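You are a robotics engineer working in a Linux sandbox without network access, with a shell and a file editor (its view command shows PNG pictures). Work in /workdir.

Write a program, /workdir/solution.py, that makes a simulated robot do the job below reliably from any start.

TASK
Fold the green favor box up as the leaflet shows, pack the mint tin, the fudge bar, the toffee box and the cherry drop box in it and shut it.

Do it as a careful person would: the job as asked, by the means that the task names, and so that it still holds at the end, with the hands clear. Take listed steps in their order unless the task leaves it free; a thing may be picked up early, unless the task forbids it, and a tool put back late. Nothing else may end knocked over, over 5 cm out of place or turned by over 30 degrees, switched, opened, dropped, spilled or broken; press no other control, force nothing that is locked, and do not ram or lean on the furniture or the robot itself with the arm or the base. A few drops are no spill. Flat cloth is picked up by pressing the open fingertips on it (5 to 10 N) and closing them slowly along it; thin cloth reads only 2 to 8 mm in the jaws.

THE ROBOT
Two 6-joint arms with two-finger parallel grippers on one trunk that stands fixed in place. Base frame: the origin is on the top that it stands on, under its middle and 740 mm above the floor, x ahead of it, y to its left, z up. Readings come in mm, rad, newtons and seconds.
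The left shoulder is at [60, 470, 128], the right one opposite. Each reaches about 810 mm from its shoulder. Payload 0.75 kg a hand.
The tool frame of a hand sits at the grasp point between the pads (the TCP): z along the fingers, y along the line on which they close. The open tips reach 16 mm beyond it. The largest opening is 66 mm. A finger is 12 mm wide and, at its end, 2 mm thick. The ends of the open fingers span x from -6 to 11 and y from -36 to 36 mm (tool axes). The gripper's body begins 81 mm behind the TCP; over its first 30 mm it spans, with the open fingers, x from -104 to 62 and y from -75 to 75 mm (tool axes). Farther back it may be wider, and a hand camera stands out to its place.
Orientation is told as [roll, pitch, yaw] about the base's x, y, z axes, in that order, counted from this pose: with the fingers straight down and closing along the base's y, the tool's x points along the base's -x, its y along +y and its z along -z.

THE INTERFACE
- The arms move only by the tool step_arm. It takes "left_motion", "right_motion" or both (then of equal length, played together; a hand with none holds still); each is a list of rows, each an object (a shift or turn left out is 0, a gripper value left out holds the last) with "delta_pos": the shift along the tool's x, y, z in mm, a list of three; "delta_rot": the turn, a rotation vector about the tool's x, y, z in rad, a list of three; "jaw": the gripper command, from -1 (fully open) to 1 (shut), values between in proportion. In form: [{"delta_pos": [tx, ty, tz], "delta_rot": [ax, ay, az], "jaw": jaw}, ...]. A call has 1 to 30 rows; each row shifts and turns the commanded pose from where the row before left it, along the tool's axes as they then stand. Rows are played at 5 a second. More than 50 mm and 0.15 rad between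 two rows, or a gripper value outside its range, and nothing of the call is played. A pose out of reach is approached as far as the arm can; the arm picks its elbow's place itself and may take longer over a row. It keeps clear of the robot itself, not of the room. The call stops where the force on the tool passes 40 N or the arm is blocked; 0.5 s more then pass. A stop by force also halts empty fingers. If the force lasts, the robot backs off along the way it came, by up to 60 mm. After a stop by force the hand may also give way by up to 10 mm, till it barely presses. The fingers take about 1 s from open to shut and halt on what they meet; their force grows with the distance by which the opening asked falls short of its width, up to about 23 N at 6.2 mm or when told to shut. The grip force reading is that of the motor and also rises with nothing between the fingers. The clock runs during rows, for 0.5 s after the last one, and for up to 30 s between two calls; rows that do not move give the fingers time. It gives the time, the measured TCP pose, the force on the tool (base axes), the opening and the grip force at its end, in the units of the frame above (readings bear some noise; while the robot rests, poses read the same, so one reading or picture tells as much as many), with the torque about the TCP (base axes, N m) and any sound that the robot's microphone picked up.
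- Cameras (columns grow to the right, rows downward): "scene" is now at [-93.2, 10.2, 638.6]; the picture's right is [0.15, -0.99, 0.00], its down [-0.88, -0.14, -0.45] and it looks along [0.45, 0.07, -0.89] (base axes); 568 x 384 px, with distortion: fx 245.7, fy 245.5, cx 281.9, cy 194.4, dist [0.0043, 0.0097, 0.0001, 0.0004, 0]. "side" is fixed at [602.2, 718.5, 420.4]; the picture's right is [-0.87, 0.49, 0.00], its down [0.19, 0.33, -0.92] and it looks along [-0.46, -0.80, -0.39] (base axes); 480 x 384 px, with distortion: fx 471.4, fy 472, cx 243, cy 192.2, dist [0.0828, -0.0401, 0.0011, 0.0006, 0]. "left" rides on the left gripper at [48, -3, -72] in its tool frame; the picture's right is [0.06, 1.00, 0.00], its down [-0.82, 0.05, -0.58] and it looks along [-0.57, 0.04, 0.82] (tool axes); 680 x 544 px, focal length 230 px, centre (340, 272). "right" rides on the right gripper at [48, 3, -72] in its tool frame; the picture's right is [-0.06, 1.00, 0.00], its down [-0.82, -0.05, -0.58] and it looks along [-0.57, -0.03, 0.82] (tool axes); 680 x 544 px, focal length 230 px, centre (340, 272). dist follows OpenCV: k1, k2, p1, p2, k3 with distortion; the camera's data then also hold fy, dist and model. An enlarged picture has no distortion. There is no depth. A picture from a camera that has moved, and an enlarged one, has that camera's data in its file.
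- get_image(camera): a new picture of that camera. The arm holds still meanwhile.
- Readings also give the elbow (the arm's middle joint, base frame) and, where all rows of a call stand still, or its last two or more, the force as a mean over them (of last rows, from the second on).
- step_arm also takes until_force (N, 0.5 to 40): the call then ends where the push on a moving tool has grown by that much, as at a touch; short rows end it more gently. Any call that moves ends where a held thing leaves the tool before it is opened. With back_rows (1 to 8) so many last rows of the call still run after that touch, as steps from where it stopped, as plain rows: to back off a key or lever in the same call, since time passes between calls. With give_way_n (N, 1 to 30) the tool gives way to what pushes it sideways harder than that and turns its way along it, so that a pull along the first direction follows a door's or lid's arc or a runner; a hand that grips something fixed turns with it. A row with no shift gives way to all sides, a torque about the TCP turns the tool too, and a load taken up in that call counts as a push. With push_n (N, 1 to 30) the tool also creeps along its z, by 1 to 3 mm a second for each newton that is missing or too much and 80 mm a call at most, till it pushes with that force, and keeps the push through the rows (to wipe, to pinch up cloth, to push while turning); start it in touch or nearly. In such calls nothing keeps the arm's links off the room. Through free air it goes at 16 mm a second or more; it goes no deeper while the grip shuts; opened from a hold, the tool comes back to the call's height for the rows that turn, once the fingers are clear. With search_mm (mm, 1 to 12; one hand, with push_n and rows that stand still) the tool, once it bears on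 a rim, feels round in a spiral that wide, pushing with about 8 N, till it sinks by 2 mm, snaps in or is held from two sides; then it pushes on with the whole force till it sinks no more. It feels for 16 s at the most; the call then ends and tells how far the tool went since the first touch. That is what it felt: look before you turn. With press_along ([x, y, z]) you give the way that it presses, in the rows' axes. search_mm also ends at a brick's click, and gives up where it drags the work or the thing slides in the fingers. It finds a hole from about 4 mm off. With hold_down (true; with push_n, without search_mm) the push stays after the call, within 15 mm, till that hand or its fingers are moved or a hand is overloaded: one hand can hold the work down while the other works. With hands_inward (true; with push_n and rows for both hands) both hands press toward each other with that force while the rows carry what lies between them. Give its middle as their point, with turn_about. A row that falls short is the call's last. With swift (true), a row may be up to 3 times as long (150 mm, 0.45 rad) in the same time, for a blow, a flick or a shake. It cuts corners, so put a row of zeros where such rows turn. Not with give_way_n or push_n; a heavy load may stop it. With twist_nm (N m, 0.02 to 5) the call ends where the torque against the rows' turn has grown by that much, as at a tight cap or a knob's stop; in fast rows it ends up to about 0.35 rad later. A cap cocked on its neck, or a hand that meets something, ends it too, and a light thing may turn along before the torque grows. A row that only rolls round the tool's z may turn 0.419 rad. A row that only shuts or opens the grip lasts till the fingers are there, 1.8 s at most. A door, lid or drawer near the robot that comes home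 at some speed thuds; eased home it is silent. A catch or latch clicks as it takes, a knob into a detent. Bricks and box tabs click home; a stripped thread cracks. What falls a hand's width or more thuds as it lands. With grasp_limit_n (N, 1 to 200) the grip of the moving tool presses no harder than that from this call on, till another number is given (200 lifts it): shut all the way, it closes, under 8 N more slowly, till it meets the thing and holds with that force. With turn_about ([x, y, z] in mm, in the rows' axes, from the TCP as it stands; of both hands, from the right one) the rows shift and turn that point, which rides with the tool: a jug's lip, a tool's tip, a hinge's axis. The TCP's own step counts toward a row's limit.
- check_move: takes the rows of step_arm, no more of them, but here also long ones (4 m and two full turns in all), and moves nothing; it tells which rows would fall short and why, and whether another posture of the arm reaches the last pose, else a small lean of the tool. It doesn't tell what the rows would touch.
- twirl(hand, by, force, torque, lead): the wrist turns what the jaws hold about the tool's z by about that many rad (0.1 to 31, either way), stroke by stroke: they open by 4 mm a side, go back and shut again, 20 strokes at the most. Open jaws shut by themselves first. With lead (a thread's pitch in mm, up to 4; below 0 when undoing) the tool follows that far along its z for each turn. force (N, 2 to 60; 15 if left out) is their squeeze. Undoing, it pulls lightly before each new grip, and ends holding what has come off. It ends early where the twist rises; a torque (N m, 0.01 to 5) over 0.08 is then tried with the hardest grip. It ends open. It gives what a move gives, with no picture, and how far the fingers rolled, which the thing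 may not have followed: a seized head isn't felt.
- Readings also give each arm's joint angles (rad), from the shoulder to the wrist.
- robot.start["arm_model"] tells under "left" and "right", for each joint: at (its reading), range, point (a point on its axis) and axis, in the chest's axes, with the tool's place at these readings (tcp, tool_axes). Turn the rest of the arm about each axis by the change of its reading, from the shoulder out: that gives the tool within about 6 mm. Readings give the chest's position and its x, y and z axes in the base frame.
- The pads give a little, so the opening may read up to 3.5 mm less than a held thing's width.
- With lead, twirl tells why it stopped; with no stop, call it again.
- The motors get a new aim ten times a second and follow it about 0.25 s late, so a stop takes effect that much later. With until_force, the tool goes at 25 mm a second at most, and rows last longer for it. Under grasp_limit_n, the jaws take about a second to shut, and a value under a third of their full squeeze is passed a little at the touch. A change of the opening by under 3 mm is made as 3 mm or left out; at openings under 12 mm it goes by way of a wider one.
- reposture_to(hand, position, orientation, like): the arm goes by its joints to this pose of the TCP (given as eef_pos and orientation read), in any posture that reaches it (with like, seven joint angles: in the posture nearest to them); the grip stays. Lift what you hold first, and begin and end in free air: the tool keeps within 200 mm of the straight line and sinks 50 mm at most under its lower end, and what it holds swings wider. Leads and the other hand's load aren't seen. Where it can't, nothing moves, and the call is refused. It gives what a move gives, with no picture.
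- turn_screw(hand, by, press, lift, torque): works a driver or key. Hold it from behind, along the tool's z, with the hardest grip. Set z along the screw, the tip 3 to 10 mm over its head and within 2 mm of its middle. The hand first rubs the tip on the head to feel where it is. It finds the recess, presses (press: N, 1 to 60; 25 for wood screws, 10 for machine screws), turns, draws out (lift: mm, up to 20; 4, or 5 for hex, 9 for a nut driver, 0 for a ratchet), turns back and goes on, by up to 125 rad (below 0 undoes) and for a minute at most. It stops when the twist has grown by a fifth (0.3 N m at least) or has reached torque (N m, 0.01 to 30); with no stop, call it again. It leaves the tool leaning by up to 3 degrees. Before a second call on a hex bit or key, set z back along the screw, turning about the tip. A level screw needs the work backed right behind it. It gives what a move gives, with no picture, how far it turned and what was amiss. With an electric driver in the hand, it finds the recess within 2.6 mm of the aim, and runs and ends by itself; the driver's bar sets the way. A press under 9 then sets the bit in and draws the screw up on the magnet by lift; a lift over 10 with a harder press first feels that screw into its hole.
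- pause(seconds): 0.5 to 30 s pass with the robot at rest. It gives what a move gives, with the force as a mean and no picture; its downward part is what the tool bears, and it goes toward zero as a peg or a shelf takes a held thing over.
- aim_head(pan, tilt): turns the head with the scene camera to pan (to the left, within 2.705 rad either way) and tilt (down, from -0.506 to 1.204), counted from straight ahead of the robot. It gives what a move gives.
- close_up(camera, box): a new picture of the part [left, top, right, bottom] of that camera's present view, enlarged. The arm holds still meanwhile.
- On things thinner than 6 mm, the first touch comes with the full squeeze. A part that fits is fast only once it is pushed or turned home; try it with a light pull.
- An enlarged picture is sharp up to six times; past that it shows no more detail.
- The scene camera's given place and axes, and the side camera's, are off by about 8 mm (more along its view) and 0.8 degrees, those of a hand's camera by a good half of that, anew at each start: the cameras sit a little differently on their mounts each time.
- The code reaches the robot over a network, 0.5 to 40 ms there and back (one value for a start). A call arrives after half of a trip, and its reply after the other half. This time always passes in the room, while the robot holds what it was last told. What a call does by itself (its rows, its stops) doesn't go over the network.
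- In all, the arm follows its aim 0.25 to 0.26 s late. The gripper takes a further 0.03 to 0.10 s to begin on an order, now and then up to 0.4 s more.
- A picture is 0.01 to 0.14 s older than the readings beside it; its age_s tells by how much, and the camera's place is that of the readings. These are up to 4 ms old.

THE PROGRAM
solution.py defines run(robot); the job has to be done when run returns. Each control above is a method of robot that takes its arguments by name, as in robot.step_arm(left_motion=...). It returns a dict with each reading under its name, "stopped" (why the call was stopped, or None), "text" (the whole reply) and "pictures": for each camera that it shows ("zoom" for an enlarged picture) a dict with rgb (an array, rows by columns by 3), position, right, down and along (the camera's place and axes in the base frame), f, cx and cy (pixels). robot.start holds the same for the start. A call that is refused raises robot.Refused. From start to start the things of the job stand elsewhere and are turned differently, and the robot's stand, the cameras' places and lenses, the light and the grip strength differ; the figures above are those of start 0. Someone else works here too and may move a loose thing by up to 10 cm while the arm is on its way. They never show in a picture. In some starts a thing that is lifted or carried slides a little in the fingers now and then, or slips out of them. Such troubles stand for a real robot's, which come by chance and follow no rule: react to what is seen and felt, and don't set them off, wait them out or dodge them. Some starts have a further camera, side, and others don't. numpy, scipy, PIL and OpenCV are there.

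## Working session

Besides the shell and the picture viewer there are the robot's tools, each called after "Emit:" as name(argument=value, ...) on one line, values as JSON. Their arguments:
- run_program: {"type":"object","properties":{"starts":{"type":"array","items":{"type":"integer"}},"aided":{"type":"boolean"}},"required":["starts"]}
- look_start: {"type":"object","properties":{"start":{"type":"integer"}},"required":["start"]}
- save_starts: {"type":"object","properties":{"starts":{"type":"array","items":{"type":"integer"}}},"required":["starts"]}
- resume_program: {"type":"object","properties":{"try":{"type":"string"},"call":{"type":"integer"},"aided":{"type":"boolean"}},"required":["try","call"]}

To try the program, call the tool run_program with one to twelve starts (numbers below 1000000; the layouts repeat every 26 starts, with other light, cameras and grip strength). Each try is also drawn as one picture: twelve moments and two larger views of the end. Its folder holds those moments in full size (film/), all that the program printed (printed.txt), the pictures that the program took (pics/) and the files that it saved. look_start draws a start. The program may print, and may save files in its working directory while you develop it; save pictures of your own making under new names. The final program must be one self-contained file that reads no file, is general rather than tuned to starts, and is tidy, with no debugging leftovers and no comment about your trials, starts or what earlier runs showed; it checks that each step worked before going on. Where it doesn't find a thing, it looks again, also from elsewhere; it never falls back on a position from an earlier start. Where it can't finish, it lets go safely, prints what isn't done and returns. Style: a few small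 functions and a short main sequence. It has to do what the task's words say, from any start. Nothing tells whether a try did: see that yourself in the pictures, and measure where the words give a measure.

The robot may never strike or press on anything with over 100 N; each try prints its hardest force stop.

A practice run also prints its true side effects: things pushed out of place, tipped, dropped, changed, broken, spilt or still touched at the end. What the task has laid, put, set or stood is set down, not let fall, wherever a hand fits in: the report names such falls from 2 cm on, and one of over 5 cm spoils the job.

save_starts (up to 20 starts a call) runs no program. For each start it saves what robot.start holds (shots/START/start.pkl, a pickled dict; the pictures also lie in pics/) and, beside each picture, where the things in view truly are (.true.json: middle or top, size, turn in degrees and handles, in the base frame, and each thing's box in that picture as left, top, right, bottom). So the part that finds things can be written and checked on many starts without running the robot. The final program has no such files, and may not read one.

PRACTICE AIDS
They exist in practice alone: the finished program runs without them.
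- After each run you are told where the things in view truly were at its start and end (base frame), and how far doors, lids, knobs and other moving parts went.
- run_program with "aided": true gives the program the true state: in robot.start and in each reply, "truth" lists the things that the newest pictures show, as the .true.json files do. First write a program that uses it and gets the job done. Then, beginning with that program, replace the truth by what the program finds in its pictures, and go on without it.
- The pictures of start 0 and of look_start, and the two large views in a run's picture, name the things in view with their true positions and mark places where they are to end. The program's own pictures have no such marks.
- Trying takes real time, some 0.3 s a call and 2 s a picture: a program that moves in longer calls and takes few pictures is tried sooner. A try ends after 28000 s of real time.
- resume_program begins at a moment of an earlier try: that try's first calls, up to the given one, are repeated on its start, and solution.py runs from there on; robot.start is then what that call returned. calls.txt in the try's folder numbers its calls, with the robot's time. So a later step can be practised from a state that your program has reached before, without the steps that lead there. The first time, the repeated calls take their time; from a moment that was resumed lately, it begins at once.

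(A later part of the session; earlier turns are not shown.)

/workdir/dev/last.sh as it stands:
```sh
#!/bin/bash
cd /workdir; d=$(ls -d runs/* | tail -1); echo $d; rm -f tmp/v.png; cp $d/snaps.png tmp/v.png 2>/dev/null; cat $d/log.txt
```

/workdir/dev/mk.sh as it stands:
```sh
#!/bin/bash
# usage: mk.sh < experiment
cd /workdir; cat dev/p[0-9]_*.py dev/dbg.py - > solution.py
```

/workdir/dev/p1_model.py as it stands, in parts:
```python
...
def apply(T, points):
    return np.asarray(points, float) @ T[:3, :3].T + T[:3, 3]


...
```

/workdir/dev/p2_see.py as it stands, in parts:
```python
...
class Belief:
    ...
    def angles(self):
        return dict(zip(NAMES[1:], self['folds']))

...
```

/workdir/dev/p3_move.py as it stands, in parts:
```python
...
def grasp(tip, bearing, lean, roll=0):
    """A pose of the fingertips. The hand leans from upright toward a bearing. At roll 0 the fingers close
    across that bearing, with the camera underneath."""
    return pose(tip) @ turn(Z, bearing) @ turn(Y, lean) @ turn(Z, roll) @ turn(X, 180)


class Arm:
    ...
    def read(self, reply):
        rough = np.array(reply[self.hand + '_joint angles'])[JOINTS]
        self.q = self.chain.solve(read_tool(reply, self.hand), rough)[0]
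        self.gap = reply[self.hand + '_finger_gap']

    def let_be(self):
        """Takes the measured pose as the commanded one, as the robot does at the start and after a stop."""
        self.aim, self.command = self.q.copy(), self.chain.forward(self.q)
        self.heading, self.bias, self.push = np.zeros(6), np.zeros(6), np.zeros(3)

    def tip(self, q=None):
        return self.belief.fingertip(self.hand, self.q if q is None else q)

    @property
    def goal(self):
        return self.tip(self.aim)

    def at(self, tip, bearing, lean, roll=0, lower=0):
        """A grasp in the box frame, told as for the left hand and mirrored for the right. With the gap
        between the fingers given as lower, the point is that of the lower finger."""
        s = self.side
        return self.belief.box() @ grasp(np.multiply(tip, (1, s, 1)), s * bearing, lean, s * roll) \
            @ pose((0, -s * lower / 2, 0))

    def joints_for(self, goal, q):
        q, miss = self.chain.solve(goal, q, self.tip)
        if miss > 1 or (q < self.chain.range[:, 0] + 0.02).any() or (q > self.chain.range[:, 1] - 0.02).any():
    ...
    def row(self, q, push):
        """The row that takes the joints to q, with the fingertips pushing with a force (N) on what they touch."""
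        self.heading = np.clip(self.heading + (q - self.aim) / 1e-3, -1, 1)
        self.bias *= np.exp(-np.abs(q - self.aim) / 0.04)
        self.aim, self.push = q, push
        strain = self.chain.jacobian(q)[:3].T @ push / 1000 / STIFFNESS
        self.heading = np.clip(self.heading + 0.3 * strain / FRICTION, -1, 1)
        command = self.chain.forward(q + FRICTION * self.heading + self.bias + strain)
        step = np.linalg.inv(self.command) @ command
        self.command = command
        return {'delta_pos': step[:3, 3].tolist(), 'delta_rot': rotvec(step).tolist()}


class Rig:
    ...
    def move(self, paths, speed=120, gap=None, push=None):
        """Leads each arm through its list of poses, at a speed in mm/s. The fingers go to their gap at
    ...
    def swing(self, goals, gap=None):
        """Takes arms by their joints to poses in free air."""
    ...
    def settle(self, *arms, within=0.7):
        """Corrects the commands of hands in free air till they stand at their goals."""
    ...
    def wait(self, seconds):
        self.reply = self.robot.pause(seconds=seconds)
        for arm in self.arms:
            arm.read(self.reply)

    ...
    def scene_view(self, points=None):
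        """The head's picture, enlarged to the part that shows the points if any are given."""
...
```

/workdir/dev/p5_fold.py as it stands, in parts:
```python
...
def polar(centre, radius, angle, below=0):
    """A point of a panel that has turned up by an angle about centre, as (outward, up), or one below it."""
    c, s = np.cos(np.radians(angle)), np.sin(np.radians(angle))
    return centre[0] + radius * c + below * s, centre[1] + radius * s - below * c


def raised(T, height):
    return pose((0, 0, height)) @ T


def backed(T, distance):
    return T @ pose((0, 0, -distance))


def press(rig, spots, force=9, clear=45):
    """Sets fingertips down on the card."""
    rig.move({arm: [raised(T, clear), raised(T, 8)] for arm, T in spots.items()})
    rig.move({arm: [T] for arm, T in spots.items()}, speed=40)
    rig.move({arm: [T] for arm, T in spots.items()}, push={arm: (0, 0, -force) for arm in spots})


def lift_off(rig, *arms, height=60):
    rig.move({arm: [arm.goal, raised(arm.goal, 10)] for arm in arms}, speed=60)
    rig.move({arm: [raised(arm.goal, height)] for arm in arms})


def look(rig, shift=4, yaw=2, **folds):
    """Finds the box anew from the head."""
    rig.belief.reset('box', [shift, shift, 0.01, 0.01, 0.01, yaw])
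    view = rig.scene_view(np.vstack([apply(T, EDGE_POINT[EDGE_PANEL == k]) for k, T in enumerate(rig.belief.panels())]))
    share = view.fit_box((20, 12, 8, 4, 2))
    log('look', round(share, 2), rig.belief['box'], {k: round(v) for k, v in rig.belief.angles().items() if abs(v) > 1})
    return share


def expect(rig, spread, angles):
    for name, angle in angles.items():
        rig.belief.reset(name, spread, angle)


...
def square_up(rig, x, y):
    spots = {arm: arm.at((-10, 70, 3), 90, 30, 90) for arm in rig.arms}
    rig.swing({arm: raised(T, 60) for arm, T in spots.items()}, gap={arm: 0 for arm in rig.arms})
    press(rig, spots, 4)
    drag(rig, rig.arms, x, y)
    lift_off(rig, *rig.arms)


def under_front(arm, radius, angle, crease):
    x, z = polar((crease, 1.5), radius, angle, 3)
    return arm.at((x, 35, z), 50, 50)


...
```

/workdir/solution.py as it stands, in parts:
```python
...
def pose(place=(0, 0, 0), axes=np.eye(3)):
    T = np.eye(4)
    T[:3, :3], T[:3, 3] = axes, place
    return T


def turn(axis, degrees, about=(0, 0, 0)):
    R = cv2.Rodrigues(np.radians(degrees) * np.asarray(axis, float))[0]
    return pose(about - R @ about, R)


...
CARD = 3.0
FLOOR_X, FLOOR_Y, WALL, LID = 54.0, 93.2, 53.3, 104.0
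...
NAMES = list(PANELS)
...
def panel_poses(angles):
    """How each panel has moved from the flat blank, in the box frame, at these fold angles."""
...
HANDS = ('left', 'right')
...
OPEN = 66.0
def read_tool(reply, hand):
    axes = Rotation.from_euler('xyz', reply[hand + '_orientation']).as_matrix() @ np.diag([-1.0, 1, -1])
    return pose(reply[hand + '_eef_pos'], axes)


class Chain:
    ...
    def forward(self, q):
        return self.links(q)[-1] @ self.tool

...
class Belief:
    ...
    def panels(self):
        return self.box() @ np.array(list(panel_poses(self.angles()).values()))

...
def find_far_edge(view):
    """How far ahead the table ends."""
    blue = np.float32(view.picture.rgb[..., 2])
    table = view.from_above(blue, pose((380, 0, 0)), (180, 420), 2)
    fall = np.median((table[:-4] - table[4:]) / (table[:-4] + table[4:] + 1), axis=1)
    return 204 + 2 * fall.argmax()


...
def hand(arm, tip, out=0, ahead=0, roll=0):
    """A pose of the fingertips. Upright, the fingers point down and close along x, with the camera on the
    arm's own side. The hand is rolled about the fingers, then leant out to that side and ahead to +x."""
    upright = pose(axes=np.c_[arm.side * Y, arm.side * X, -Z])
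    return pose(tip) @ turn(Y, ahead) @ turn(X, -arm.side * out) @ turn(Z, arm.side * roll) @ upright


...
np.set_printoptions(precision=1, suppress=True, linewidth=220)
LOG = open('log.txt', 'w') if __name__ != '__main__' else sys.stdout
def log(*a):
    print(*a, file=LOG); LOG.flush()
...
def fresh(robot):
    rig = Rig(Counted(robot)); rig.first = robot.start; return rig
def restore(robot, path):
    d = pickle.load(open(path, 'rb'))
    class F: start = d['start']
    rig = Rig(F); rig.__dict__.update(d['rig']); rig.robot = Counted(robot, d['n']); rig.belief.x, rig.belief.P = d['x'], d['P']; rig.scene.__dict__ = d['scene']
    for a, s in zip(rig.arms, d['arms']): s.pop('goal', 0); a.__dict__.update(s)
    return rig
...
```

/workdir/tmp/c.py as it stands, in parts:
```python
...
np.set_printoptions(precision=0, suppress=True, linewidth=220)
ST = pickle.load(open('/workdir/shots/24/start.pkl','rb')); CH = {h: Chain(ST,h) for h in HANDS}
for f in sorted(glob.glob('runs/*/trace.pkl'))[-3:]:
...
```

```bash
cd /workdir; cp dev/p5_fold.py dev/old_p5.txt; python3 - <<'E'
s=open('dev/p5_fold.py').read()
s=s[:s.index('def under_front')]
s+='''def raise_front(rig):
    """Folds the front wall up with a finger from under its overhang, and past upright so that it stays."""
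    left, right = rig.arms

    def finger(radius, angle):
        x, z = polar((FLOOR_X, CARD / 2), radius, angle)
        return right.at((x, 35, z), 52, 50 - 0.2 * max(0, angle - 90))

    hold = left.at((-35, 0, 3.5), 110, 35)
    rig.swing({left: raised(hold, 50), right: raised(finger(85, 0), 60)}, gap={left: OPEN, right: 0})
    press(rig, {left: hold})
    look(rig)
    rig.move({right: [finger(85, 10), finger(78, -12)]})
    rig.move({right: [finger(50, -17)]}, speed=40)
    rig.move({right: [finger(46, angle) for angle in np.linspace(-10, 153, 14)]}, speed=60)
    state(rig, 'over')
    rig.wait(18)
    rig.move({right: [finger(46, angle) for angle in (140, 120, 100, 80)] + [finger(90, 65)]})
    rig.move({arm: [raised(arm.goal, 10), raised(arm.goal, 100)] for arm in rig.arms})
    expect(rig, 5, {'front': 84})


def slide(rig, arm, x, yaw):
    """Takes the box by its front wall and slides it along the table to a place straight ahead."""
    start = rig.belief['box']
    grip = rig.belief.panels()[NAMES.index('front')] @ grasp((82, 32, CARD / 2), 0, 90, 90)
    rig.swing({arm: backed(grip, 60)}, gap={arm: 40})
    rig.move({arm: [grip]}, speed=80)
    rig.settle(arm, within=1.5)
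    rig.grip({arm: 0}); state(rig, 'gripped')
    held = np.linalg.inv(rig.belief.box()) @ grip
    way = np.linspace((start[0], start[1], start[5]), (x, 0, yaw), 13)[1:]
    way[:, 0] = np.maximum(way[:, 0], 238 * (np.abs(way[:, 2] - 110) < 35))
    rig.move({arm: [pose((a, b, 1)) @ turn(Z, c) @ held for a, b, c in way]}, speed=70)
    rig.grip({arm: 30})
    rig.move({arm: [backed(arm.goal, 70)]})
    rig.belief.x[rig.belief.index['box']] = x, 0, 0, 0, 0, yaw


def raise_back(rig):
    """Folds the back wall up, and past upright, by a wing of the overhanging lid."""
    left, right = rig.arms

    def wing(back, lid, out=0):
        box = rig.belief.box()
        return box @ panel_poses({'back': back, 'lid': lid})['lid'] @ np.linalg.inv(box) \\
            @ right.at((-170, 98 + out, CARD / 2), 90, 90, -90)

    rig.swing({right: raised(wing(0, 0, 50), 130)}, gap={right: OPEN})
    press(rig, {left: left.at((8, -40, 3.5), 0, 12, 180)}); snap(rig, 'hold', (-80, 0, 30), 500)
    rig.move({right: [wing(0, -4, 50), wing(0, -4)]}, speed=80)
    rig.grip({right: 0}); snap(rig, 'pinch', (-80, 0, 30), 500)
    way = [(back, -max(0, back - 88)) for back in np.linspace(10, 136, 13)]
    for w in way:
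        rig.move({right: [wing(*w)]}, speed=70); state(rig, str(w[0]))
    snap(rig, 'over', (-30, 0, 60), 500)
    rig.wait(15)
    rig.move({right: [wing(110, -35), wing(84, -24)]}, speed=70)
    rig.grip({right: 30})
    rig.move({right: [wing(84, -24, 60)]})
    lift_off(rig, left, height=100)
    expect(rig, 6, {'back': 84, 'lid': -24})
'''
open('dev/p5_fold.py','w').write(s)
s=open('dev/p3_move.py').read()
s=s.replace('''        s = self.side
        return self.belief.box() @ grasp(''','''        s = self.facing
        return self.belief.box() @ grasp(''')
s=s.replace('''    def at(self, tip''','''    @property
    def facing(self):
        """The sign of the box's y on this arm's side."""
        return self.side if self.belief.box()[0, 0] > 0 else -self.side

    def at(self, tip''')
open('dev/p3_move.py','w').write(s)
E
cat > dev/dry.py <<'E'
# dry run: a fake robot that follows commands exactly; checks reach and joint limits
import pickle, sys, numpy as np
src=open('/workdir/solution.py').read()
import os; os.chdir('/workdir/tmp')
__name__='__main__'
exec(src)
class Fake:
    class Refused(Exception): pass
    def __init__(s, start): s.start=start; s.rig=None; s.t=0
    def rep(s, dt=0):
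        s.t+=dt; r={'stopped':None,'text':'','time_s':s.t}
        for a in s.rig.arms:
            T=a.chain.forward(a.aim); r[a.hand+'_eef_pos']=T[:3,3]; r[a.hand+'_orientation']=Rotation.from_matrix(T[:3,:3]@np.diag([-1.,1,-1])).as_euler('xyz')
            r[a.hand+'_joint angles']=np.insert(a.aim,2,0); r[a.hand+'_finger_gap']=GAP[a.hand]; r[a.hand+'_force']=[0,0,0]
        return r
    def step_arm(s, **k):
        for h in HANDS:
            for r in k.get(h+'_motion',[]):
                if 'jaw' in r: GAP[h]=max(2,(1-r['jaw'])*33)
                if np.linalg.norm(r.get('delta_pos',0))>50 or np.linalg.norm(r.get('delta_rot',0))>0.15: print('ROW TOO LONG',h,r)
        return s.rep(0.5+0.2*len([v for kk,v in k.items() if 'motion' in kk][0]))
    def pause(s, seconds): return s.rep(seconds)
GAP={'left':66,'right':66}
def look(*a,**k): return 1
def snap(rig, tag='', *a, **k): state(rig,tag)
def state(rig, tag=''):
    print(f'{tag:10s} t{rig.reply["time_s"]:.0f}', *[f"{a.hand[0]} tip{np.round(a.goal[:3,3]).astype(int)} q{np.round(np.degrees(a.aim)).astype(int)}" for a in rig.arms])
def ckpt(*a): pass
def dry(box, **angles):
    f=Fake(pickle.load(open('/workdir/shots/24/start.pkl','rb'))); rig=fresh(f); f.rig=rig
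    rig.belief.x[rig.belief.index['box']]=box[0],box[1],0,0,0,box[2]; expect(rig,1,angles); return rig
exec(sys.stdin.read())
E
cat > tmp/e.py <<'E'
def experiment(robot):
    rig = restore(robot, '/workdir/runs/010_start24/ck_cal.pkl'); L, R = rig.arms
    edge = find_far_edge(rig.scene_view()); log('edge', edge)
    square_up(rig, edge - 82, 0); state(rig, 'square')
    raise_front(rig); look(rig); state(rig, 'front'); ckpt(rig, 'front')
    slide(rig, L, edge - 90, 180); look(rig, 8, 4); snap(rig, 'turned', (-50, 0, 0), 600); ckpt(rig, 'turned')
    raise_back(rig); look(rig); snap(rig, 'back', (-30, 0, 60), 500); ckpt(rig, 'back')
E
dev/mk.sh < tmp/e.py; python3 dev/dry.py <<'E'
for edge in (300,415):
    rig=dry((edge-82,0,0)); L,R=rig.arms
    try:
        square_up(rig, edge-82, 0); raise_front(rig); slide(rig,L,edge-90,180); state(rig,'turned'); raise_back(rig); state(rig)
    except Failed as e: print('FAILED',e)
E
```

```text
over       t22 l tip[183   0   4] q[ 77  19 116 -21  11  27] r tip[231 -35  22] q[  53   24  103   47   53 -105]
gripped    t48 l tip[275  32  29] q[ 62  34  75   5  74 -30] r tip[310 -35 183] q[ 41  23  78  51  81 -97]
FAILED the left hand cannot reach [153. -32.  30.] [ 1.4  0.6  1.3 -0.1  1.2  3. ] 0.005992888335327962
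over       t22 l tip[298   0   4] q[ 61  24 106  19  16 -26] r tip[346 -35  22] q[  42   37   80   41   66 -104]
gripped    t48 l tip[390  32  29] q[ 51  50  47   5  87 -39] r tip[425 -35 183] q[ 33  47  37  50  98 -88]
turned     t58 l tip[261 -32 100] q[ 70  37  55  -6  85 161] r tip[425 -35 183] q[ 33  47  37  50  98 -88]
FAILED the left hand cannot reach [270. -33.  91.] [ 1.2  0.7  1.  -0.1  1.4  3.1] 0.003865955084947359
```

```bash
cd /workdir; python3 - <<'E'
s=open('dev/p5_fold.py').read()
s=s.replace("grasp((82, 32, CARD / 2), 0, 90, 90)","grasp((82, 32, CARD / 2), 0, 90, -90)")
a=s.index("    way = np.linspace((start[0]"); b=s.index("    rig.move({arm: [pose((a, b, 1))")
s=s[:a]+'''    way = np.linspace((start[0], start[1], start[5]), (x, 0, yaw), 13)[1:]
    way[:, 0] += (245 - way[:, 0]) * np.minimum(1, 1.3 * np.sin(np.radians(way[:, 2])) ** 2)
'''+s[b:]
open('dev/p5_fold.py','w').write(s)
E
sed -i 's/edge - 90, 180/edge - 90, -180/' tmp/e.py; dev/mk.sh < tmp/e.py; python3 dev/dry.py <<'E'
for edge in (300,415):
    rig=dry((edge-82,0,0)); L,R=rig.arms
    try:
        square_up(rig, edge-82, 0); raise_front(rig); slide(rig,L,edge-90,-180); state(rig,'turned'); raise_back(rig); state(rig)
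    except Failed as e: print('FAILED',e)
E
```

```text
over       t22 l tip[183   0   4] q[ 77  19 116 -21  11  27] r tip[231 -35  22] q[  53   24  103   47   53 -105]
gripped    t52 l tip[275  32  29] q[ 61  33  77   6  73 150] r tip[310 -35 183] q[ 41  23  78  51  81 -97]
turned     t62 l tip[146 -32 100] q[83 33 64 -6 83 -6] r tip[310 -35 183] q[ 41  23  78  51  81 -97]
hold       t73 l tip[202 -40   4] q[ 80  40  71 -13  68 -96] r tip[ 380 -148  131] q[ 18  23 123 105  80 -57]
pinch      t77 l tip[202 -40   4] q[ 80  40  71 -13  68 -96] r tip[380 -98  -3] q[ 26  49 113 115  82 -69]
10.0       t78 l tip[202 -40   4] q[ 80  40  71 -13  68 -96] r tip[378 -98  22] q[ 26  44 115 114  81 -81]
20.5       t79 l tip[202 -40   4] q[ 80  40  71 -13  68 -96] r tip[373 -98  42] q[ 26  40 118 114  80 -90]
31.0       t80 l tip[202 -40   4] q[ 80  40  71 -13  68 -96] r tip[363 -98  61] q[  27   36  121  115   79 -100]
41.5       t81 l tip[202 -40   4] q[ 80  40  71 -13  68 -96] r tip[351 -98  78] q[  28   31  124  116   79 -109]
52.0       t82 l tip[202 -40   4] q[ 80  40  71 -13  68 -96] r tip[335 -98  93] q[  29   27  128  117   78 -120]
62.5       t83 l tip[202 -40   4] q[ 80  40  71 -13  68 -96] r tip[318 -98 104] q[  31   24  131  119   77 -131]
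73.0       t84 l tip[202 -40   4] q[ 80  40  71 -13  68 -96] r tip[298 -98 112] q[  33   20  135  121   77 -142]
83.5       t84 l tip[202 -40   4] q[ 80  40  71 -13  68 -96] r tip[277 -98 117] q[  36   18  139  123   77 -154]
94.0       t85 l tip[202 -40   4] q[ 80  40  71 -13  68 -96] r tip[262 -98 117] q[  38   17  141  125   77 -160]
104.5      t86 l tip[202 -40   4] q[ 80  40  71 -13  68 -96] r tip[253 -98 116] q[  39   16  143  127   77 -161]
115.0      t87 l tip[202 -40   4] q[ 80  40  71 -13  68 -96] r tip[244 -98 112] q[  40   16  144  129   78 -163]
125.5      t87 l tip[202 -40   4] q[ 80  40  71 -13  68 -96] r tip[235 -98 108] q[  42   17  146  130   79 -165]
136.0      t88 l tip[202 -40   4] q[ 80  40  71 -13  68 -96] r tip[228 -98 101] q[  43   18  147  132   80 -167]
over       t88 l tip[202 -40   4] q[ 80  40  71 -13  68 -96] r tip[228 -98 101] q[  43   18  147  132   80 -167]
           t109 l tip[202 -40 114] q[  80   35   59  -12   85 -100] r tip[ 301 -158  109] q[  22   19  140  110   82 -131]
over       t22 l tip[298   0   4] q[ 61  24 106  19  16 -26] r tip[346 -35  22] q[  42   37   80   41   66 -104]
gripped    t52 l tip[390  32  29] q[ 51  48  50   5  86 140] r tip[425 -35 183] q[ 33  47  37  50  98 -88]
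turned     t62 l tip[261 -32 100] q[ 71  39  52  -6  87 -19] r tip[425 -35 183] q[ 33  47  37  50  98 -88]
hold       t73 l tip[317 -40   4] q[  68   47   57  -12   71 -109] r tip[ 495 -148  132] q[ 14  37  95  99  80 -43]
pinch      t77 l tip[317 -40   4] q[  68   47   57  -12   71 -109] r tip[495 -98  -3] q[ 20  58  85 106  78 -51]
10.0       t78 l tip[317 -40   4] q[  68   47   57  -12   71 -109] r tip[493 -98  22] q[ 20  54  88 106  78 -63]
20.5       t79 l tip[317 -40   4] q[  68   47   57  -12   71 -109] r tip[488 -98  42] q[ 20  50  91 106  78 -73]
31.0       t80 l tip[317 -40   4] q[  68   47   57  -12   71 -109] r tip[478 -98  61] q[ 20  46  94 106  77 -83]
41.5       t81 l tip[317 -40   4] q[  68   47   57  -12   71 -109] r tip[466 -98  78] q[ 21  42  98 106  77 -94]
52.0       t82 l tip[317 -40   4] q[  68   47   57  -12   71 -109] r tip[450 -98  93] q[  22   38  103  107   76 -105]
62.5       t83 l tip[317 -40   4] q[  68   47   57  -12   71 -109] r tip[433 -98 104] q[  23   34  107  108   76 -116]
73.0       t84 l tip[317 -40   4] q[  68   47   57  -12   71 -109] r tip[413 -98 112] q[  24   31  112  109   76 -128]
83.5       t84 l tip[317 -40   4] q[  68   47   57  -12   71 -109] r tip[392 -98 117] q[  25   28  117  111   76 -141]
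94.0       t85 l tip[317 -40   4] q[  68   47   57  -12   71 -109] r tip[377 -98 117] q[  26   26  120  112   76 -147]
104.5      t86 l tip[317 -40   4] q[  68   47   57  -12   71 -109] r tip[368 -98 116] q[  27   26  122  113   76 -148]
115.0      t87 l tip[317 -40   4] q[  68   47   57  -12   71 -109] r tip[359 -98 112] q[  28   25  124  114   76 -150]
125.5      t87 l tip[317 -40   4] q[  68   47   57  -12   71 -109] r tip[350 -98 108] q[  28   26  125  115   77 -152]
136.0      t88 l tip[317 -40   4] q[  68   47   57  -12   71 -109] r tip[343 -98 101] q[  29   26  127  116   77 -154]
over       t88 l tip[317 -40   4] q[  68   47   57  -12   71 -109] r tip[343 -98 101] q[  29   26  127  116   77 -154]
           t109 l tip[317 -40 114] q[  68   44   41  -11   90 -113] r tip[ 416 -158  109] q[  15   30  116  102   82 -116]
```

```bash
cd /workdir; python3 - <<'E'
s=open('dev/p5_fold.py').read()
s=s.replace('''def look(rig''','''def stand_by(rig, *arms):
    """Takes hands aside, out of the head's sight of the box."""
    rig.swing({arm: grasp((290, 300 * arm.side, 170), -45 * arm.side + 180, 5) for arm in arms})


def look(rig''')
s=s.replace('''    expect(rig, 5, {'front': 84})''','''    stand_by(rig, *rig.arms)
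    expect(rig, 5, {'front': 84})''')
s=s.replace("CARD / 2), 90, 90, -90)","CARD / 2), 100, 90, -90)")
open('dev/p5_fold.py','w').write(s)
E
dev/mk.sh < tmp/e.py; python3 dev/dry.py <<'E' | grep -v '^[0-9]*\.[05]'
for edge in (300,415):
    rig=dry((edge-82,0,0)); L,R=rig.arms
    try:
        square_up(rig, edge-82, 0); raise_front(rig); slide(rig,L,edge-90,-180); state(rig,'turned'); raise_back(rig); state(rig)
    except Failed as e: print('FAILED',e)
E
```

```text
over       t22 l tip[183   0   4] q[ 77  19 116 -21  11  27] r tip[231 -35  22] q[  53   24  103   47   53 -105]
gripped    t55 l tip[275  32  29] q[ 61  33  77   6  73 150] r tip[ 290 -300  170] q[ 36 -16 115   1  76  -9]
turned     t65 l tip[146 -32 100] q[83 33 64 -6 83 -6] r tip[ 290 -300  170] q[ 36 -16 115   1  76  -9]
hold       t76 l tip[202 -40   4] q[ 80  40  71 -13  68 -96] r tip[ 380 -148  131] q[ 17  27 114  95  86 -52]
pinch      t79 l tip[202 -40   4] q[ 80  40  71 -13  68 -96] r tip[380 -98  -3] q[ 24  52 104 103  85 -63]
over       t90 l tip[202 -40   4] q[ 80  40  71 -13  68 -96] r tip[228 -98 101] q[  43    9  146  127   64 -158]
           t112 l tip[202 -40 114] q[  80   35   59  -12   85 -100] r tip[ 301 -158  109] q[  21   14  136   99   75 -120]
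over       t22 l tip[298   0   4] q[ 61  24 106  19  16 -26] r tip[346 -35  22] q[  42   37   80   41   66 -104]
gripped    t55 l tip[390  32  29] q[ 51  48  50   5  86 140] r tip[ 290 -300  170] q[ 36 -16 115   1  76  -9]
turned     t65 l tip[261 -32 100] q[ 71  39  52  -6  87 -19] r tip[ 290 -300  170] q[ 36 -16 115   1  76  -9]
hold       t76 l tip[317 -40   4] q[  68   47   57  -12   71 -109] r tip[ 495 -148  132] q[ 13  42  84  92  88 -36]
pinch      t80 l tip[317 -40   4] q[  68   47   57  -12   71 -109] r tip[495 -98  -3] q[ 19  63  73  97  85 -43]
over       t90 l tip[317 -40   4] q[  68   47   57  -12   71 -109] r tip[343 -98 101] q[  29   20  126  109   66 -145]
           t112 l tip[317 -40 114] q[  68   44   41  -11   90 -113] r tip[ 416 -158  109] q[  15   27  111   91   77 -107]
```

Emit:
resume_program(try="010_start24", call=20, aided=true)

```text
start 24: the program ran to its end; ended at 89 s after 32 calls; force stops 0; side effects: favour box front is still touched; picture: runs/018_start24/film.png
truly, at the start (base frame, mm): green favor box middle [223.0, -11.0, 2.0], turned 93.0 degrees; mint tin middle [26.0, -306.0, 9.0], turned 116.0 degrees; green favor box inside top [219.0, -11.0, 3.0], turned 93.0 degrees; fudge bar middle [167.0, -274.0, 9.0], turned -66.0 degrees; toffee box middle [62.0, 231.0, 9.0], turned -8.0 degrees; cherry drop box middle [72.0, 339.0, 9.0], turned 111.0 degrees; green favor box left front ear middle [308.0, -120.0, 2.0], turned to -0.0 degrees (shut 90.0, open 0.0); green favor box right front ear middle [296.0, 107.0, 2.0], turned to -0.0 degrees (shut 90.0, open 0.0); green favor box left outer wall middle [230.0, -131.0, 2.0], turned to -0.0 degrees (shut 90.0, open 0.0); green favor box left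 wall top middle [231.0, -161.0, 2.0], turned to 0.0 degrees (shut 90.0, open 0.0); green favor box left inner wall middle [233.0, -190.0, 2.0], turned to 0.0 degrees (shut 90.0, open 0.0); green favor box right outer wall middle [216.0, 109.0, 2.0], turned to -0.0 degrees (shut 90.0, open 0.0); green favor box right wall top middle [215.0, 139.0, 2.0], turned to 0.0 degrees (shut 90.0, open 0.0); green favor box front wall middle [303.0, -7.0, 2.0], turned to 0.0 degrees (shut 90.0, open 0.0); green favor box right inner wall middle [213.0, 168.0, 2.0], turned to 0.0 degrees (shut 90.0, open 0.0); green favor box left back ear middle [150.0, -129.0, 2.0], turned to 0.0 degrees (shut 90.0, open 0.0)
truly, at the end (base frame, mm): green favor box middle [267.0, 2.0, 2.0], turned 90.0 degrees; mint tin middle [26.0, -306.0, 9.0], turned 116.0 degrees; green favor box inside top [263.0, 2.0, 3.0], turned 90.0 degrees; fudge bar middle [167.0, -274.0, 9.0], turned -66.0 degrees; toffee box middle [62.0, 231.0, 9.0], turned -8.0 degrees; cherry drop box middle [72.0, 339.0, 9.0], turned 111.0 degrees; green favor box front wall middle [325.0, 2.0, 27.0], turned to 81.4 degrees (shut 90.0, open 0.0); green favor box right front ear middle [326.0, 115.0, 26.0], turned to -1.1 degrees (shut 90.0, open 0.0); green favor box right outer wall middle [268.0, 122.0, 2.0], turned to 0.0 degrees (shut 90.0, open 0.0); green favor box right wall top middle [268.0, 152.0, 2.0], turned to -0.0 degrees (shut 90.0, open 0.0); green favor box left front ear middle [325.0, -112.0, 26.0], turned to -1.1 degrees (shut 90.0, open 0.0); green favor box back wall middle [186.0, 2.0, 2.0], turned to -0.0 degrees (shut 90.0, open 0.0); green favor box right inner wall middle [268.0, 181.0, 2.0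], turned to -0.0 degrees (shut 90.0, open 0.0); green favor box right back ear middle [188.0, 116.0, 2.0], turned to 0.1 degrees (shut 90.0, open 0.0); green favor box left outer wall middle [266.0, -118.0, 2.0], turned to 0.0 degrees (shut 90.0, open 0.0); green favor box left wall top middle [266.0, -148.0, 2.0], turned to -0.0 degrees (shut 90.0, open 0.0)
truly, parts that move: green favor box left front ear turns from 90 (shut) to 0 (open) degrees: -0 at the start, -4.5 to -0 on the way, -1.1 at the end; green favor box right front ear turns from 90 (shut) to 0 (open) degrees: -0 at the start, -4.5 to -0 on the way, -1.1 at the end; green favor box left outer wall turns from 90 (shut) to 0 (open) degrees: -0 at the start, -0 to 0.3 on the way, 0 at the end; green favor box left wall top turns from 90 (shut) to 0 (open) degrees: 0 at the start, 0 to 0 on the way, -0 at the end; green favor box left inner wall turns from 90 (shut) to 0 (open) degrees: 0 at the start, 0 to 0 on the way, -0 at the end; green favor box right outer wall turns from 90 (shut) to 0 (open) degrees: -0 at the start, -0 to 0.1 on the way, 0 at the end; green favor box right wall top turns from 90 (shut) to 0 (open) degrees: 0 at the start, 0 to 0 on the way, -0 at the end; green favor box front wall turns from 90 (shut) to 0 (open) degrees: 0 at the start, 0 to 136.8 on the way, 81.4 at the end
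```

```bash
cd /workdir; dev/last.sh | cut -c1-250
```

```text
runs/018_start24
edge 350
look 0.68 [263.3  -2.6   0.   -0.   -0.    0.9] {}
look 0.72 [267.7  -0.8   0.   -0.   -0.    0.6] {}
square     L[-2.6 74.2 68.7] e[ 0.2  0.5 -4.3] F[ 0  0 -5] g0 R[ -5.1 -69.2  68.5] e[ 1.5 -2.9 -4.5] F[ 0  1 -4] g0 | box[269.0, 3.0, 2.0]y1t0
look 0.75 [270.9  -1.8   0.   -0.   -0.    0.2] {}
over       L[-40.7   1.    5.9] e[-2.1 -0.   2.4] F[ 0 -6 17] g66 R[ 27.  -37.2  27.4] e[13.9 -2.2  5. ] F[14  4  2] g0 | box[268.0, 0.0, 2.0]y0t0 front=136 front ear-=-2 front ear+=-2
look 0.73 [268.3  -0.7   0.   -0.   -0.   -0.9] {'front': 82}
front      L[ 16.8 302.2 168.8] e[-0.5  1.4 -1.2] F[ 5 -3  1] g66 R[  26.2 -298.9  171.8] e[-0.5  0.2  1.8] F[5 3 2] g0 | box[267.0, 2.0, 2.0]y0t0 front ear-=-1 front ear+=-1
CKPT front call 44 t 76.7
gripped    L[58.3 32.9 29.1] e[ 0.2  0.9 -0.1] F[-6  6  0] g2 R[  25.1 -300.   171.1] e[-1.5 -0.9  1.1] F[3 2 0] g0 | box[267.0, 2.0, 2.0]y0t0 front=81 front ear+=-1 front ear-=-1
periment(robot)
         ~~~~~~~~~~^^^^^^^
  File "solution.py", line 848, in experiment
    slide(rig, L, edge - 90, -180); look(rig, 8, 4); snap(rig, 'turned', (-50, 0, 0), 600); ckpt(rig, 'turned')
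    ~~~~~^^^^^^^^^^^^^^^^^^^^^^^^^
  File "solution.py", line 728, in slide
    rig.move({arm: [pose((a, b, 1)) @ turn(Z, c) @ held for a, b, c in way]}, speed=70)
    ~~~~~~~~^^^^^^^^^^^^^^^^^^^^^^^^^^^^^^^^^^^^^^^^^^^^^^^^^^^^^^^^^^^^^^^^^^^^^^^^^^^
  File "solution.py", line 540, in move
    plan.append((arm.joints_for(between(a, b, share), plan[-1][0]), f + share * (g - f)))
                 ~~~~~~~~~~~~~~^^^^^^^^^^^^^^^^^^^^^^^^^^^^^^^^^^^
  File "solution.py", line 480, in joints_for
    raise Failed(f'the {self.hand} hand cannot reach {np.round(goal[:3, 3])} {q} {miss}')
<run_path>.Failed: the left hand cannot reach [294. -44.  30.] [ 1.1  1.3  0.  -0.1  2.   1.5] 2.6418984245050723
```

View /workdir/tmp/v.png

```text
The path /workdir/tmp/v.png does not exist. Please provide a valid path.
```

```bash
cd /workdir; python3 - <<'E'
s=open('dev/p5_fold.py').read()
s=s.replace("""    grip = rig.belief.panels()[NAMES.index('front')] @ grasp((82, 32, CARD / 2), 0, 90, -90)
""","""    spot = apply(panel_poses(rig.belief.angles())['front'], (92, 32, CARD / 2))
    grip = rig.belief.box() @ grasp((*spot[:2], 30), 0, 0, -90)
""")
s=s.replace("""    way[:, 0] += (245 - way[:, 0]) * np.minimum(1, 1.3 * np.sin(np.radians(way[:, 2])) ** 2)
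""","""    way[:, :2] += ((245, 20) - way[:, :2]) * np.minimum(1, 1.3 * np.sin(np.radians(way[:, 2:])) ** 2)
""")
open('dev/p5_fold.py','w').write(s)
E
cat > tmp/e.py <<'E'
def experiment(robot):
    rig = restore(robot, '/workdir/runs/018_start24/ck_front.pkl'); L, R = rig.arms; edge = 350
    slide(rig, L, edge - 90, -180); look(rig, 8, 4); snap(rig, 'turned', (-50, 0, 0), 600); ckpt(rig, 'turned')
    raise_back(rig); stand_by(rig, L, R); look(rig); snap(rig, 'back', (-30, 0, 60), 500); ckpt(rig, 'back')
E
dev/mk.sh < tmp/e.py; python3 dev/dry.py <<'E' | grep -v '^[0-9]*\.[05]' | cut -c1-20
for edge in (300,415):
    rig=dry((edge-82,0,0), front=81); L,R=rig.arms
    try:
        slide(rig,L,edge-90,-180); state(rig,'turned'); raise_back(rig); stand_by(rig,L,R); state(rig)
    except Failed as e: print('FAILED',e)
E
```

```text
gripped    t6 l tip[
turned     t16 l tip
hold       t27 l tip
pinch      t31 l tip
over       t42 l tip
           t69 l tip
gripped    t6 l tip[
turned     t16 l tip
hold       t27 l tip
pinch      t31 l tip
over       t42 l tip
           t69 l tip
```

Emit:
resume_program(try="018_start24", call=44, aided=true)

```text
start 24: the program ran to its end; ended at 156 s after 50 calls; force stops 0; side effects: none; picture: runs/019_start24/film.png
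truly, at the start (base frame, mm): green favor box middle [223.0, -11.0, 2.0], turned 93.0 degrees; mint tin middle [26.0, -306.0, 9.0], turned 116.0 degrees; green favor box inside top [219.0, -11.0, 3.0], turned 93.0 degrees; fudge bar middle [167.0, -274.0, 9.0], turned -66.0 degrees; toffee box middle [62.0, 231.0, 9.0], turned -8.0 degrees; cherry drop box middle [72.0, 339.0, 9.0], turned 111.0 degrees; green favor box left front ear middle [308.0, -120.0, 2.0], turned to -0.0 degrees (shut 90.0, open 0.0); green favor box right front ear middle [296.0, 107.0, 2.0], turned to -0.0 degrees (shut 90.0, open 0.0); green favor box left outer wall middle [230.0, -131.0, 2.0], turned to -0.0 degrees (shut 90.0, open 0.0); green favor box left wall top middle [231.0, -161.0, 2.0], turned to 0.0 degrees (shut 90.0, open 0.0); green favor box left inner wall middle [233.0, -190.0, 2.0], turned to 0.0 degrees (shut 90.0, open 0.0); green favor box right outer wall middle [216.0, 109.0, 2.0], turned to -0.0 degrees (shut 90.0, open 0.0); green favor box right wall top middle [215.0, 139.0, 2.0], turned to 0.0 degrees (shut 90.0, open 0.0); green favor box front wall middle [303.0, -7.0, 2.0], turned to 0.0 degrees (shut 90.0, open 0.0); green favor box right inner wall middle [213.0, 168.0, 2.0], turned to 0.0 degrees (shut 90.0, open 0.0); green favor box left back ear middle [150.0, -129.0, 2.0], turned to 0.0 degrees (shut 90.0, open 0.0)
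truly, at the end (base frame, mm): green favor box middle [253.0, 4.0, 2.0], turned -92.0 degrees; mint tin middle [26.0, -306.0, 9.0], turned 116.0 degrees; green favor box inside top [257.0, 4.0, 3.0], turned -92.0 degrees; fudge bar middle [167.0, -274.0, 9.0], turned -66.0 degrees; toffee box middle [62.0, 249.0, 9.0], turned 19.0 degrees; cherry drop box middle [72.0, 339.0, 9.0], turned 111.0 degrees; green favor box left inner wall middle [258.0, 183.0, 2.0], turned to -0.0 degrees (shut 90.0, open 0.0); green favor box right inner wall middle [248.0, -175.0, 2.0], turned to -0.0 degrees (shut 90.0, open 0.0); green favor box right lid wing middle [358.0, -101.0, 93.0], turned to 1.2 degrees (shut 90.0, open 0.0); green favor box left lid wing middle [365.0, 102.0, 93.0], turned to 0.1 degrees (shut 90.0, open 0.0); green favor box left wall top middle [257.0, 154.0, 2.0], turned to -0.0 degrees (shut 90.0, open 0.0); green favor box right wall top middle [248.0, -146.0, 2.0], turned to -0.0 degrees (shut 90.0, open 0.0); green favor box right back ear middle [316.0, -112.0, 23.0], turned to 0.4 degrees (shut 90.0, open 0.0); green favor box left back ear middle [323.0, 115.0, 23.0], turned to 0.1 degrees (shut 90.0, open 0.0); green favor box left outer wall middle [257.0, 124.0, 2.0], turned to 0.0 degrees (shut 90.0, open 0.0); green favor box left front ear middle [198.0, 119.0, 26.0], turned to -1.1 degrees (shut 90.0, open 0.0)
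truly, parts that move: green favor box left front ear turns from 90 (shut) to 0 (open) degrees: -0 at the start, -4.5 to -0 on the way, -1.1 at the end; green favor box right front ear turns from 90 (shut) to 0 (open) degrees: -0 at the start, -4.5 to -0 on the way, -1.1 at the end; green favor box left outer wall turns from 90 (shut) to 0 (open) degrees: -0 at the start, -0 to 0.3 on the way, 0 at the end; green favor box left wall top turns from 90 (shut) to 0 (open) degrees: 0 at the start, 0 to 0 on the way, -0 at the end; green favor box left inner wall turns from 90 (shut) to 0 (open) degrees: 0 at the start, 0 to 0 on the way, -0 at the end; green favor box right outer wall turns from 90 (shut) to 0 (open) degrees: -0 at the start, -0 to 0.5 on the way, 0.5 at the end; green favor box right wall top turns from 90 (shut) to 0 (open) degrees: 0 at the start, 0 to 0 on the way, -0 at the end; green favor box front wall turns from 90 (shut) to 0 (open) degrees: 0 at the start, 0 to 136.8 on the way, 81.4 at the end
```

```bash
cd /workdir; dev/last.sh | cut -c1-250
```

```text
runs/019_start24
gripped    L[58.7 32.3 29.4] e[-0.8  0.3 -0.6] F[-2  5  1] g2 R[  25.2 -300.   171. ] e[-1.4 -0.9  1. ] F[3 2 1] g0 | box[271.0, 1.0, 2.0]y0t0 front=89 front ear+=-1 front ear-=-1
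look 0.64 [ 253.9    2.5    0.     0.     0.  -178.9] {'front': 81}
turned     L[55.7 32.9 90. ] e[  1.8  -0.6 -11. ] F[ 0  0 -4] g30 R[-28.8 304.5 171.4] e[1.8 1.1 1.4] F[2 2 0] g0 | box[252.0, 5.0, 2.0]y-178t0 front=82 front ear+=-1 front ear-=-1
CKPT turned call 59 t 99.2
hold       L[ 4.7 40.5  4.1] e[-3.3  0.5  0.6] F[  1 -10  20] g30 R[-171.4  147.8  132.1] e[-1.4 -0.2  0.6] F[-4 -1  2] g66 | box[253.0, 4.0, 2.0]y-178t0 front=81 front ear+=-1 front ear-=-1
pinch      L[ 4.6 40.5  4.1] e[-3.4  0.5  0.6] F[ 1 -7 19] g30 R[-168.6   93.6   -2.6] e[ 1.3 -4.4  0.3] F[-5 -3  2] g2 | box[253.0, 5.0, 2.0]y-178t0 front=81 front ear+=-1 lid=-4
10.0       L[ 5.1 40.6  4.1] e[-2.9  0.6  0.6] F[ 1 -7 20] g30 R[-167.4   94.7   15.8] e[ 0.8 -3.3 -5.8] F[ 8  4 -8] g2 | box[253.0, 4.0, 2.0]y-179t0 front=81 front ear+=-1 back=6 lid=2
20.5       L[ 5.3 40.7  4.1] e[-2.7  0.7  0.6] F[ 1 -6 21] g30 R[-162.6   95.2   35.6] e[ 0.1 -2.8 -6.5] F[12  7 -8] g2 | box[253.0, 4.0, 2.0]y-179t0 front=81 front ear+=-1 back=14 lid=5
31.0       L[ 6.  41.1  3.8] e[-1.9  1.1  0.3] F[ 1 -7 20] g30 R[-154.1   96.1   54. ] e[-0.7 -1.9 -7.2] F[10  7 -6] g2 | box[252.0, 4.0, 2.0]y-179t0 front=81 front ear+=-1 back=23 lid=7
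41.5       L[ 6.1 41.3  3.8] e[-1.9  1.3  0.3] F[ 1 -7 19] g30 R[-142.    96.6   72. ] e[-1.2 -1.4 -6.3] F[ 9  7 -7] g2 | box[252.0, 4.0, 2.0]y-179t0 front=81 front ear+=-1 back=34 lid=6
52.0       L[ 6.1 41.4  3.8] e[-1.9  1.4  0.3] F[ 1 -6 20] g30 R[-126.7   96.9   88.1] e[-1.3 -1.1 -4.8] F[ 8  7 -8] g2 | box[252.0, 4.0, 2.0]y-180t0 front=81 front ear+=-1 back=46 lid=5
62.5       L[ 6.  41.4  3.8] e[-2.   1.4  0.3] F[ 3 -6 19] g30 R[-109.9   97.2  100. ] e[-2.3 -0.8 -4.4] F[ 9  5 -7] g2 | box[253.0, 3.0, 2.0]y-180t0 wing+=-1 front=81 front ear+=-1 back=56 lid=6
73.0       L[ 6.  41.4  3.8] e[-2.   1.4  0.3] F[ 1 -7 19] g30 R[-88.8  96.7 110. ] e[-0.9 -1.3 -2.4] F[ 9  6 -5] g2 | box[253.0, 3.0, 2.0]y-180t0 wing+=-1 front=81 back=68 front ear+=-1 lid=4
83.5       L[ 5.9 41.5  3.8] e[-2.1  1.5  0.3] F[ 2 -6 19] g30 R[-68.3  96.1 115.1] e[-1.1 -1.9 -1.7] F[ 8  9 -7] g2 | box[253.0, 3.0, 2.0]y-180t0 wing+=-1 front=81 back=79 front ear+=-1 lid=4
94.0       L[ 5.6 41.7  4.2] e[-2.4  1.7  0.7] F[ 2 -5 18] g29 R[-53.3  96.6 116.4] e[-0.9 -1.4 -1. ] F[10  8 -6] g2 | box[253.0, 3.0, 2.0]y-181t0 wing+=-2 front=81 back=88 front ear+=-1 lid=1
104.5      L[ 5.7 41.7  4.2] e[-2.3  1.7  0.7] F[ 1 -5 16] g29 R[-46.   97.4 116.3] e[-3.2 -0.6  0.6] F[11  8 -6] g2 | box[253.0, 2.0, 2.0]y-181t0 wing+=-2 front=81 back=94 front ear+=-1 lid=-3
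115.0      L[ 5.9 41.8  4.2] e[-2.1  1.8  0.7] F[ 1 -5 18] g29 R[-38.8  97.6 115.6] e[-5.1 -0.4  3.1] F[11  9 -4] g2 | box[253.0, 2.0, 2.0]y-182t0 wing+=-2 front=81 back=99 front ear+=-1 lid=-6
125.5      L[ 5.9 41.8  4.2] e[-2.1  1.8  0.7] F[ 1 -4 17] g29 R[-32.2  97.  114.6] e[-7.  -1.   7.1] F[8 5 7] g3 | box[253.0, 2.0, 2.0]y-182t0 wing+=-2 front=81 back=103 front ear+=-1 lid=-9
136.0      L[ 6.  41.8  4.2] e[-2.   1.8  0.7] F[ 1 -4 16] g29 R[-27.1  96.7 113.5] e[-9.4 -1.3 12.3] F[ 7  5 10] g3 | box[253.0, 2.0, 2.0]y-182t0 wing+=-2 front=81 back=107 front ear+=-1 lid=-11
over       L[ 6.  41.8  4.2] e[-2.   1.8  0.7] F[ 1 -4 16] g29 R[-27.1  96.7 113.5] e[-9.4 -1.3 12.3] F[ 7  5 10] g3 | box[253.0, 2.0, 2.0]y-182t0 wing+=-2 front=81 back=107 front ear+=-1 lid=-11
look 0.49 [ 254.3    1.3    0.     0.     0.  -182.3] {'front': 81, 'back': 73, 'lid': -26}
back       L[ -22.3 -298.9  168.4] e[ 1.3  1.1 -1.6] F[ 4 -4  3] g30 R[-45.1 300.7 168.9] e[ 2.7  1.2 -1.1] F[ 1  1 -4] g30 | box[253.0, 4.0, 2.0]y-182t0 wing+=1 front ear-=-1
CKPT back call 94 t 155.6
```

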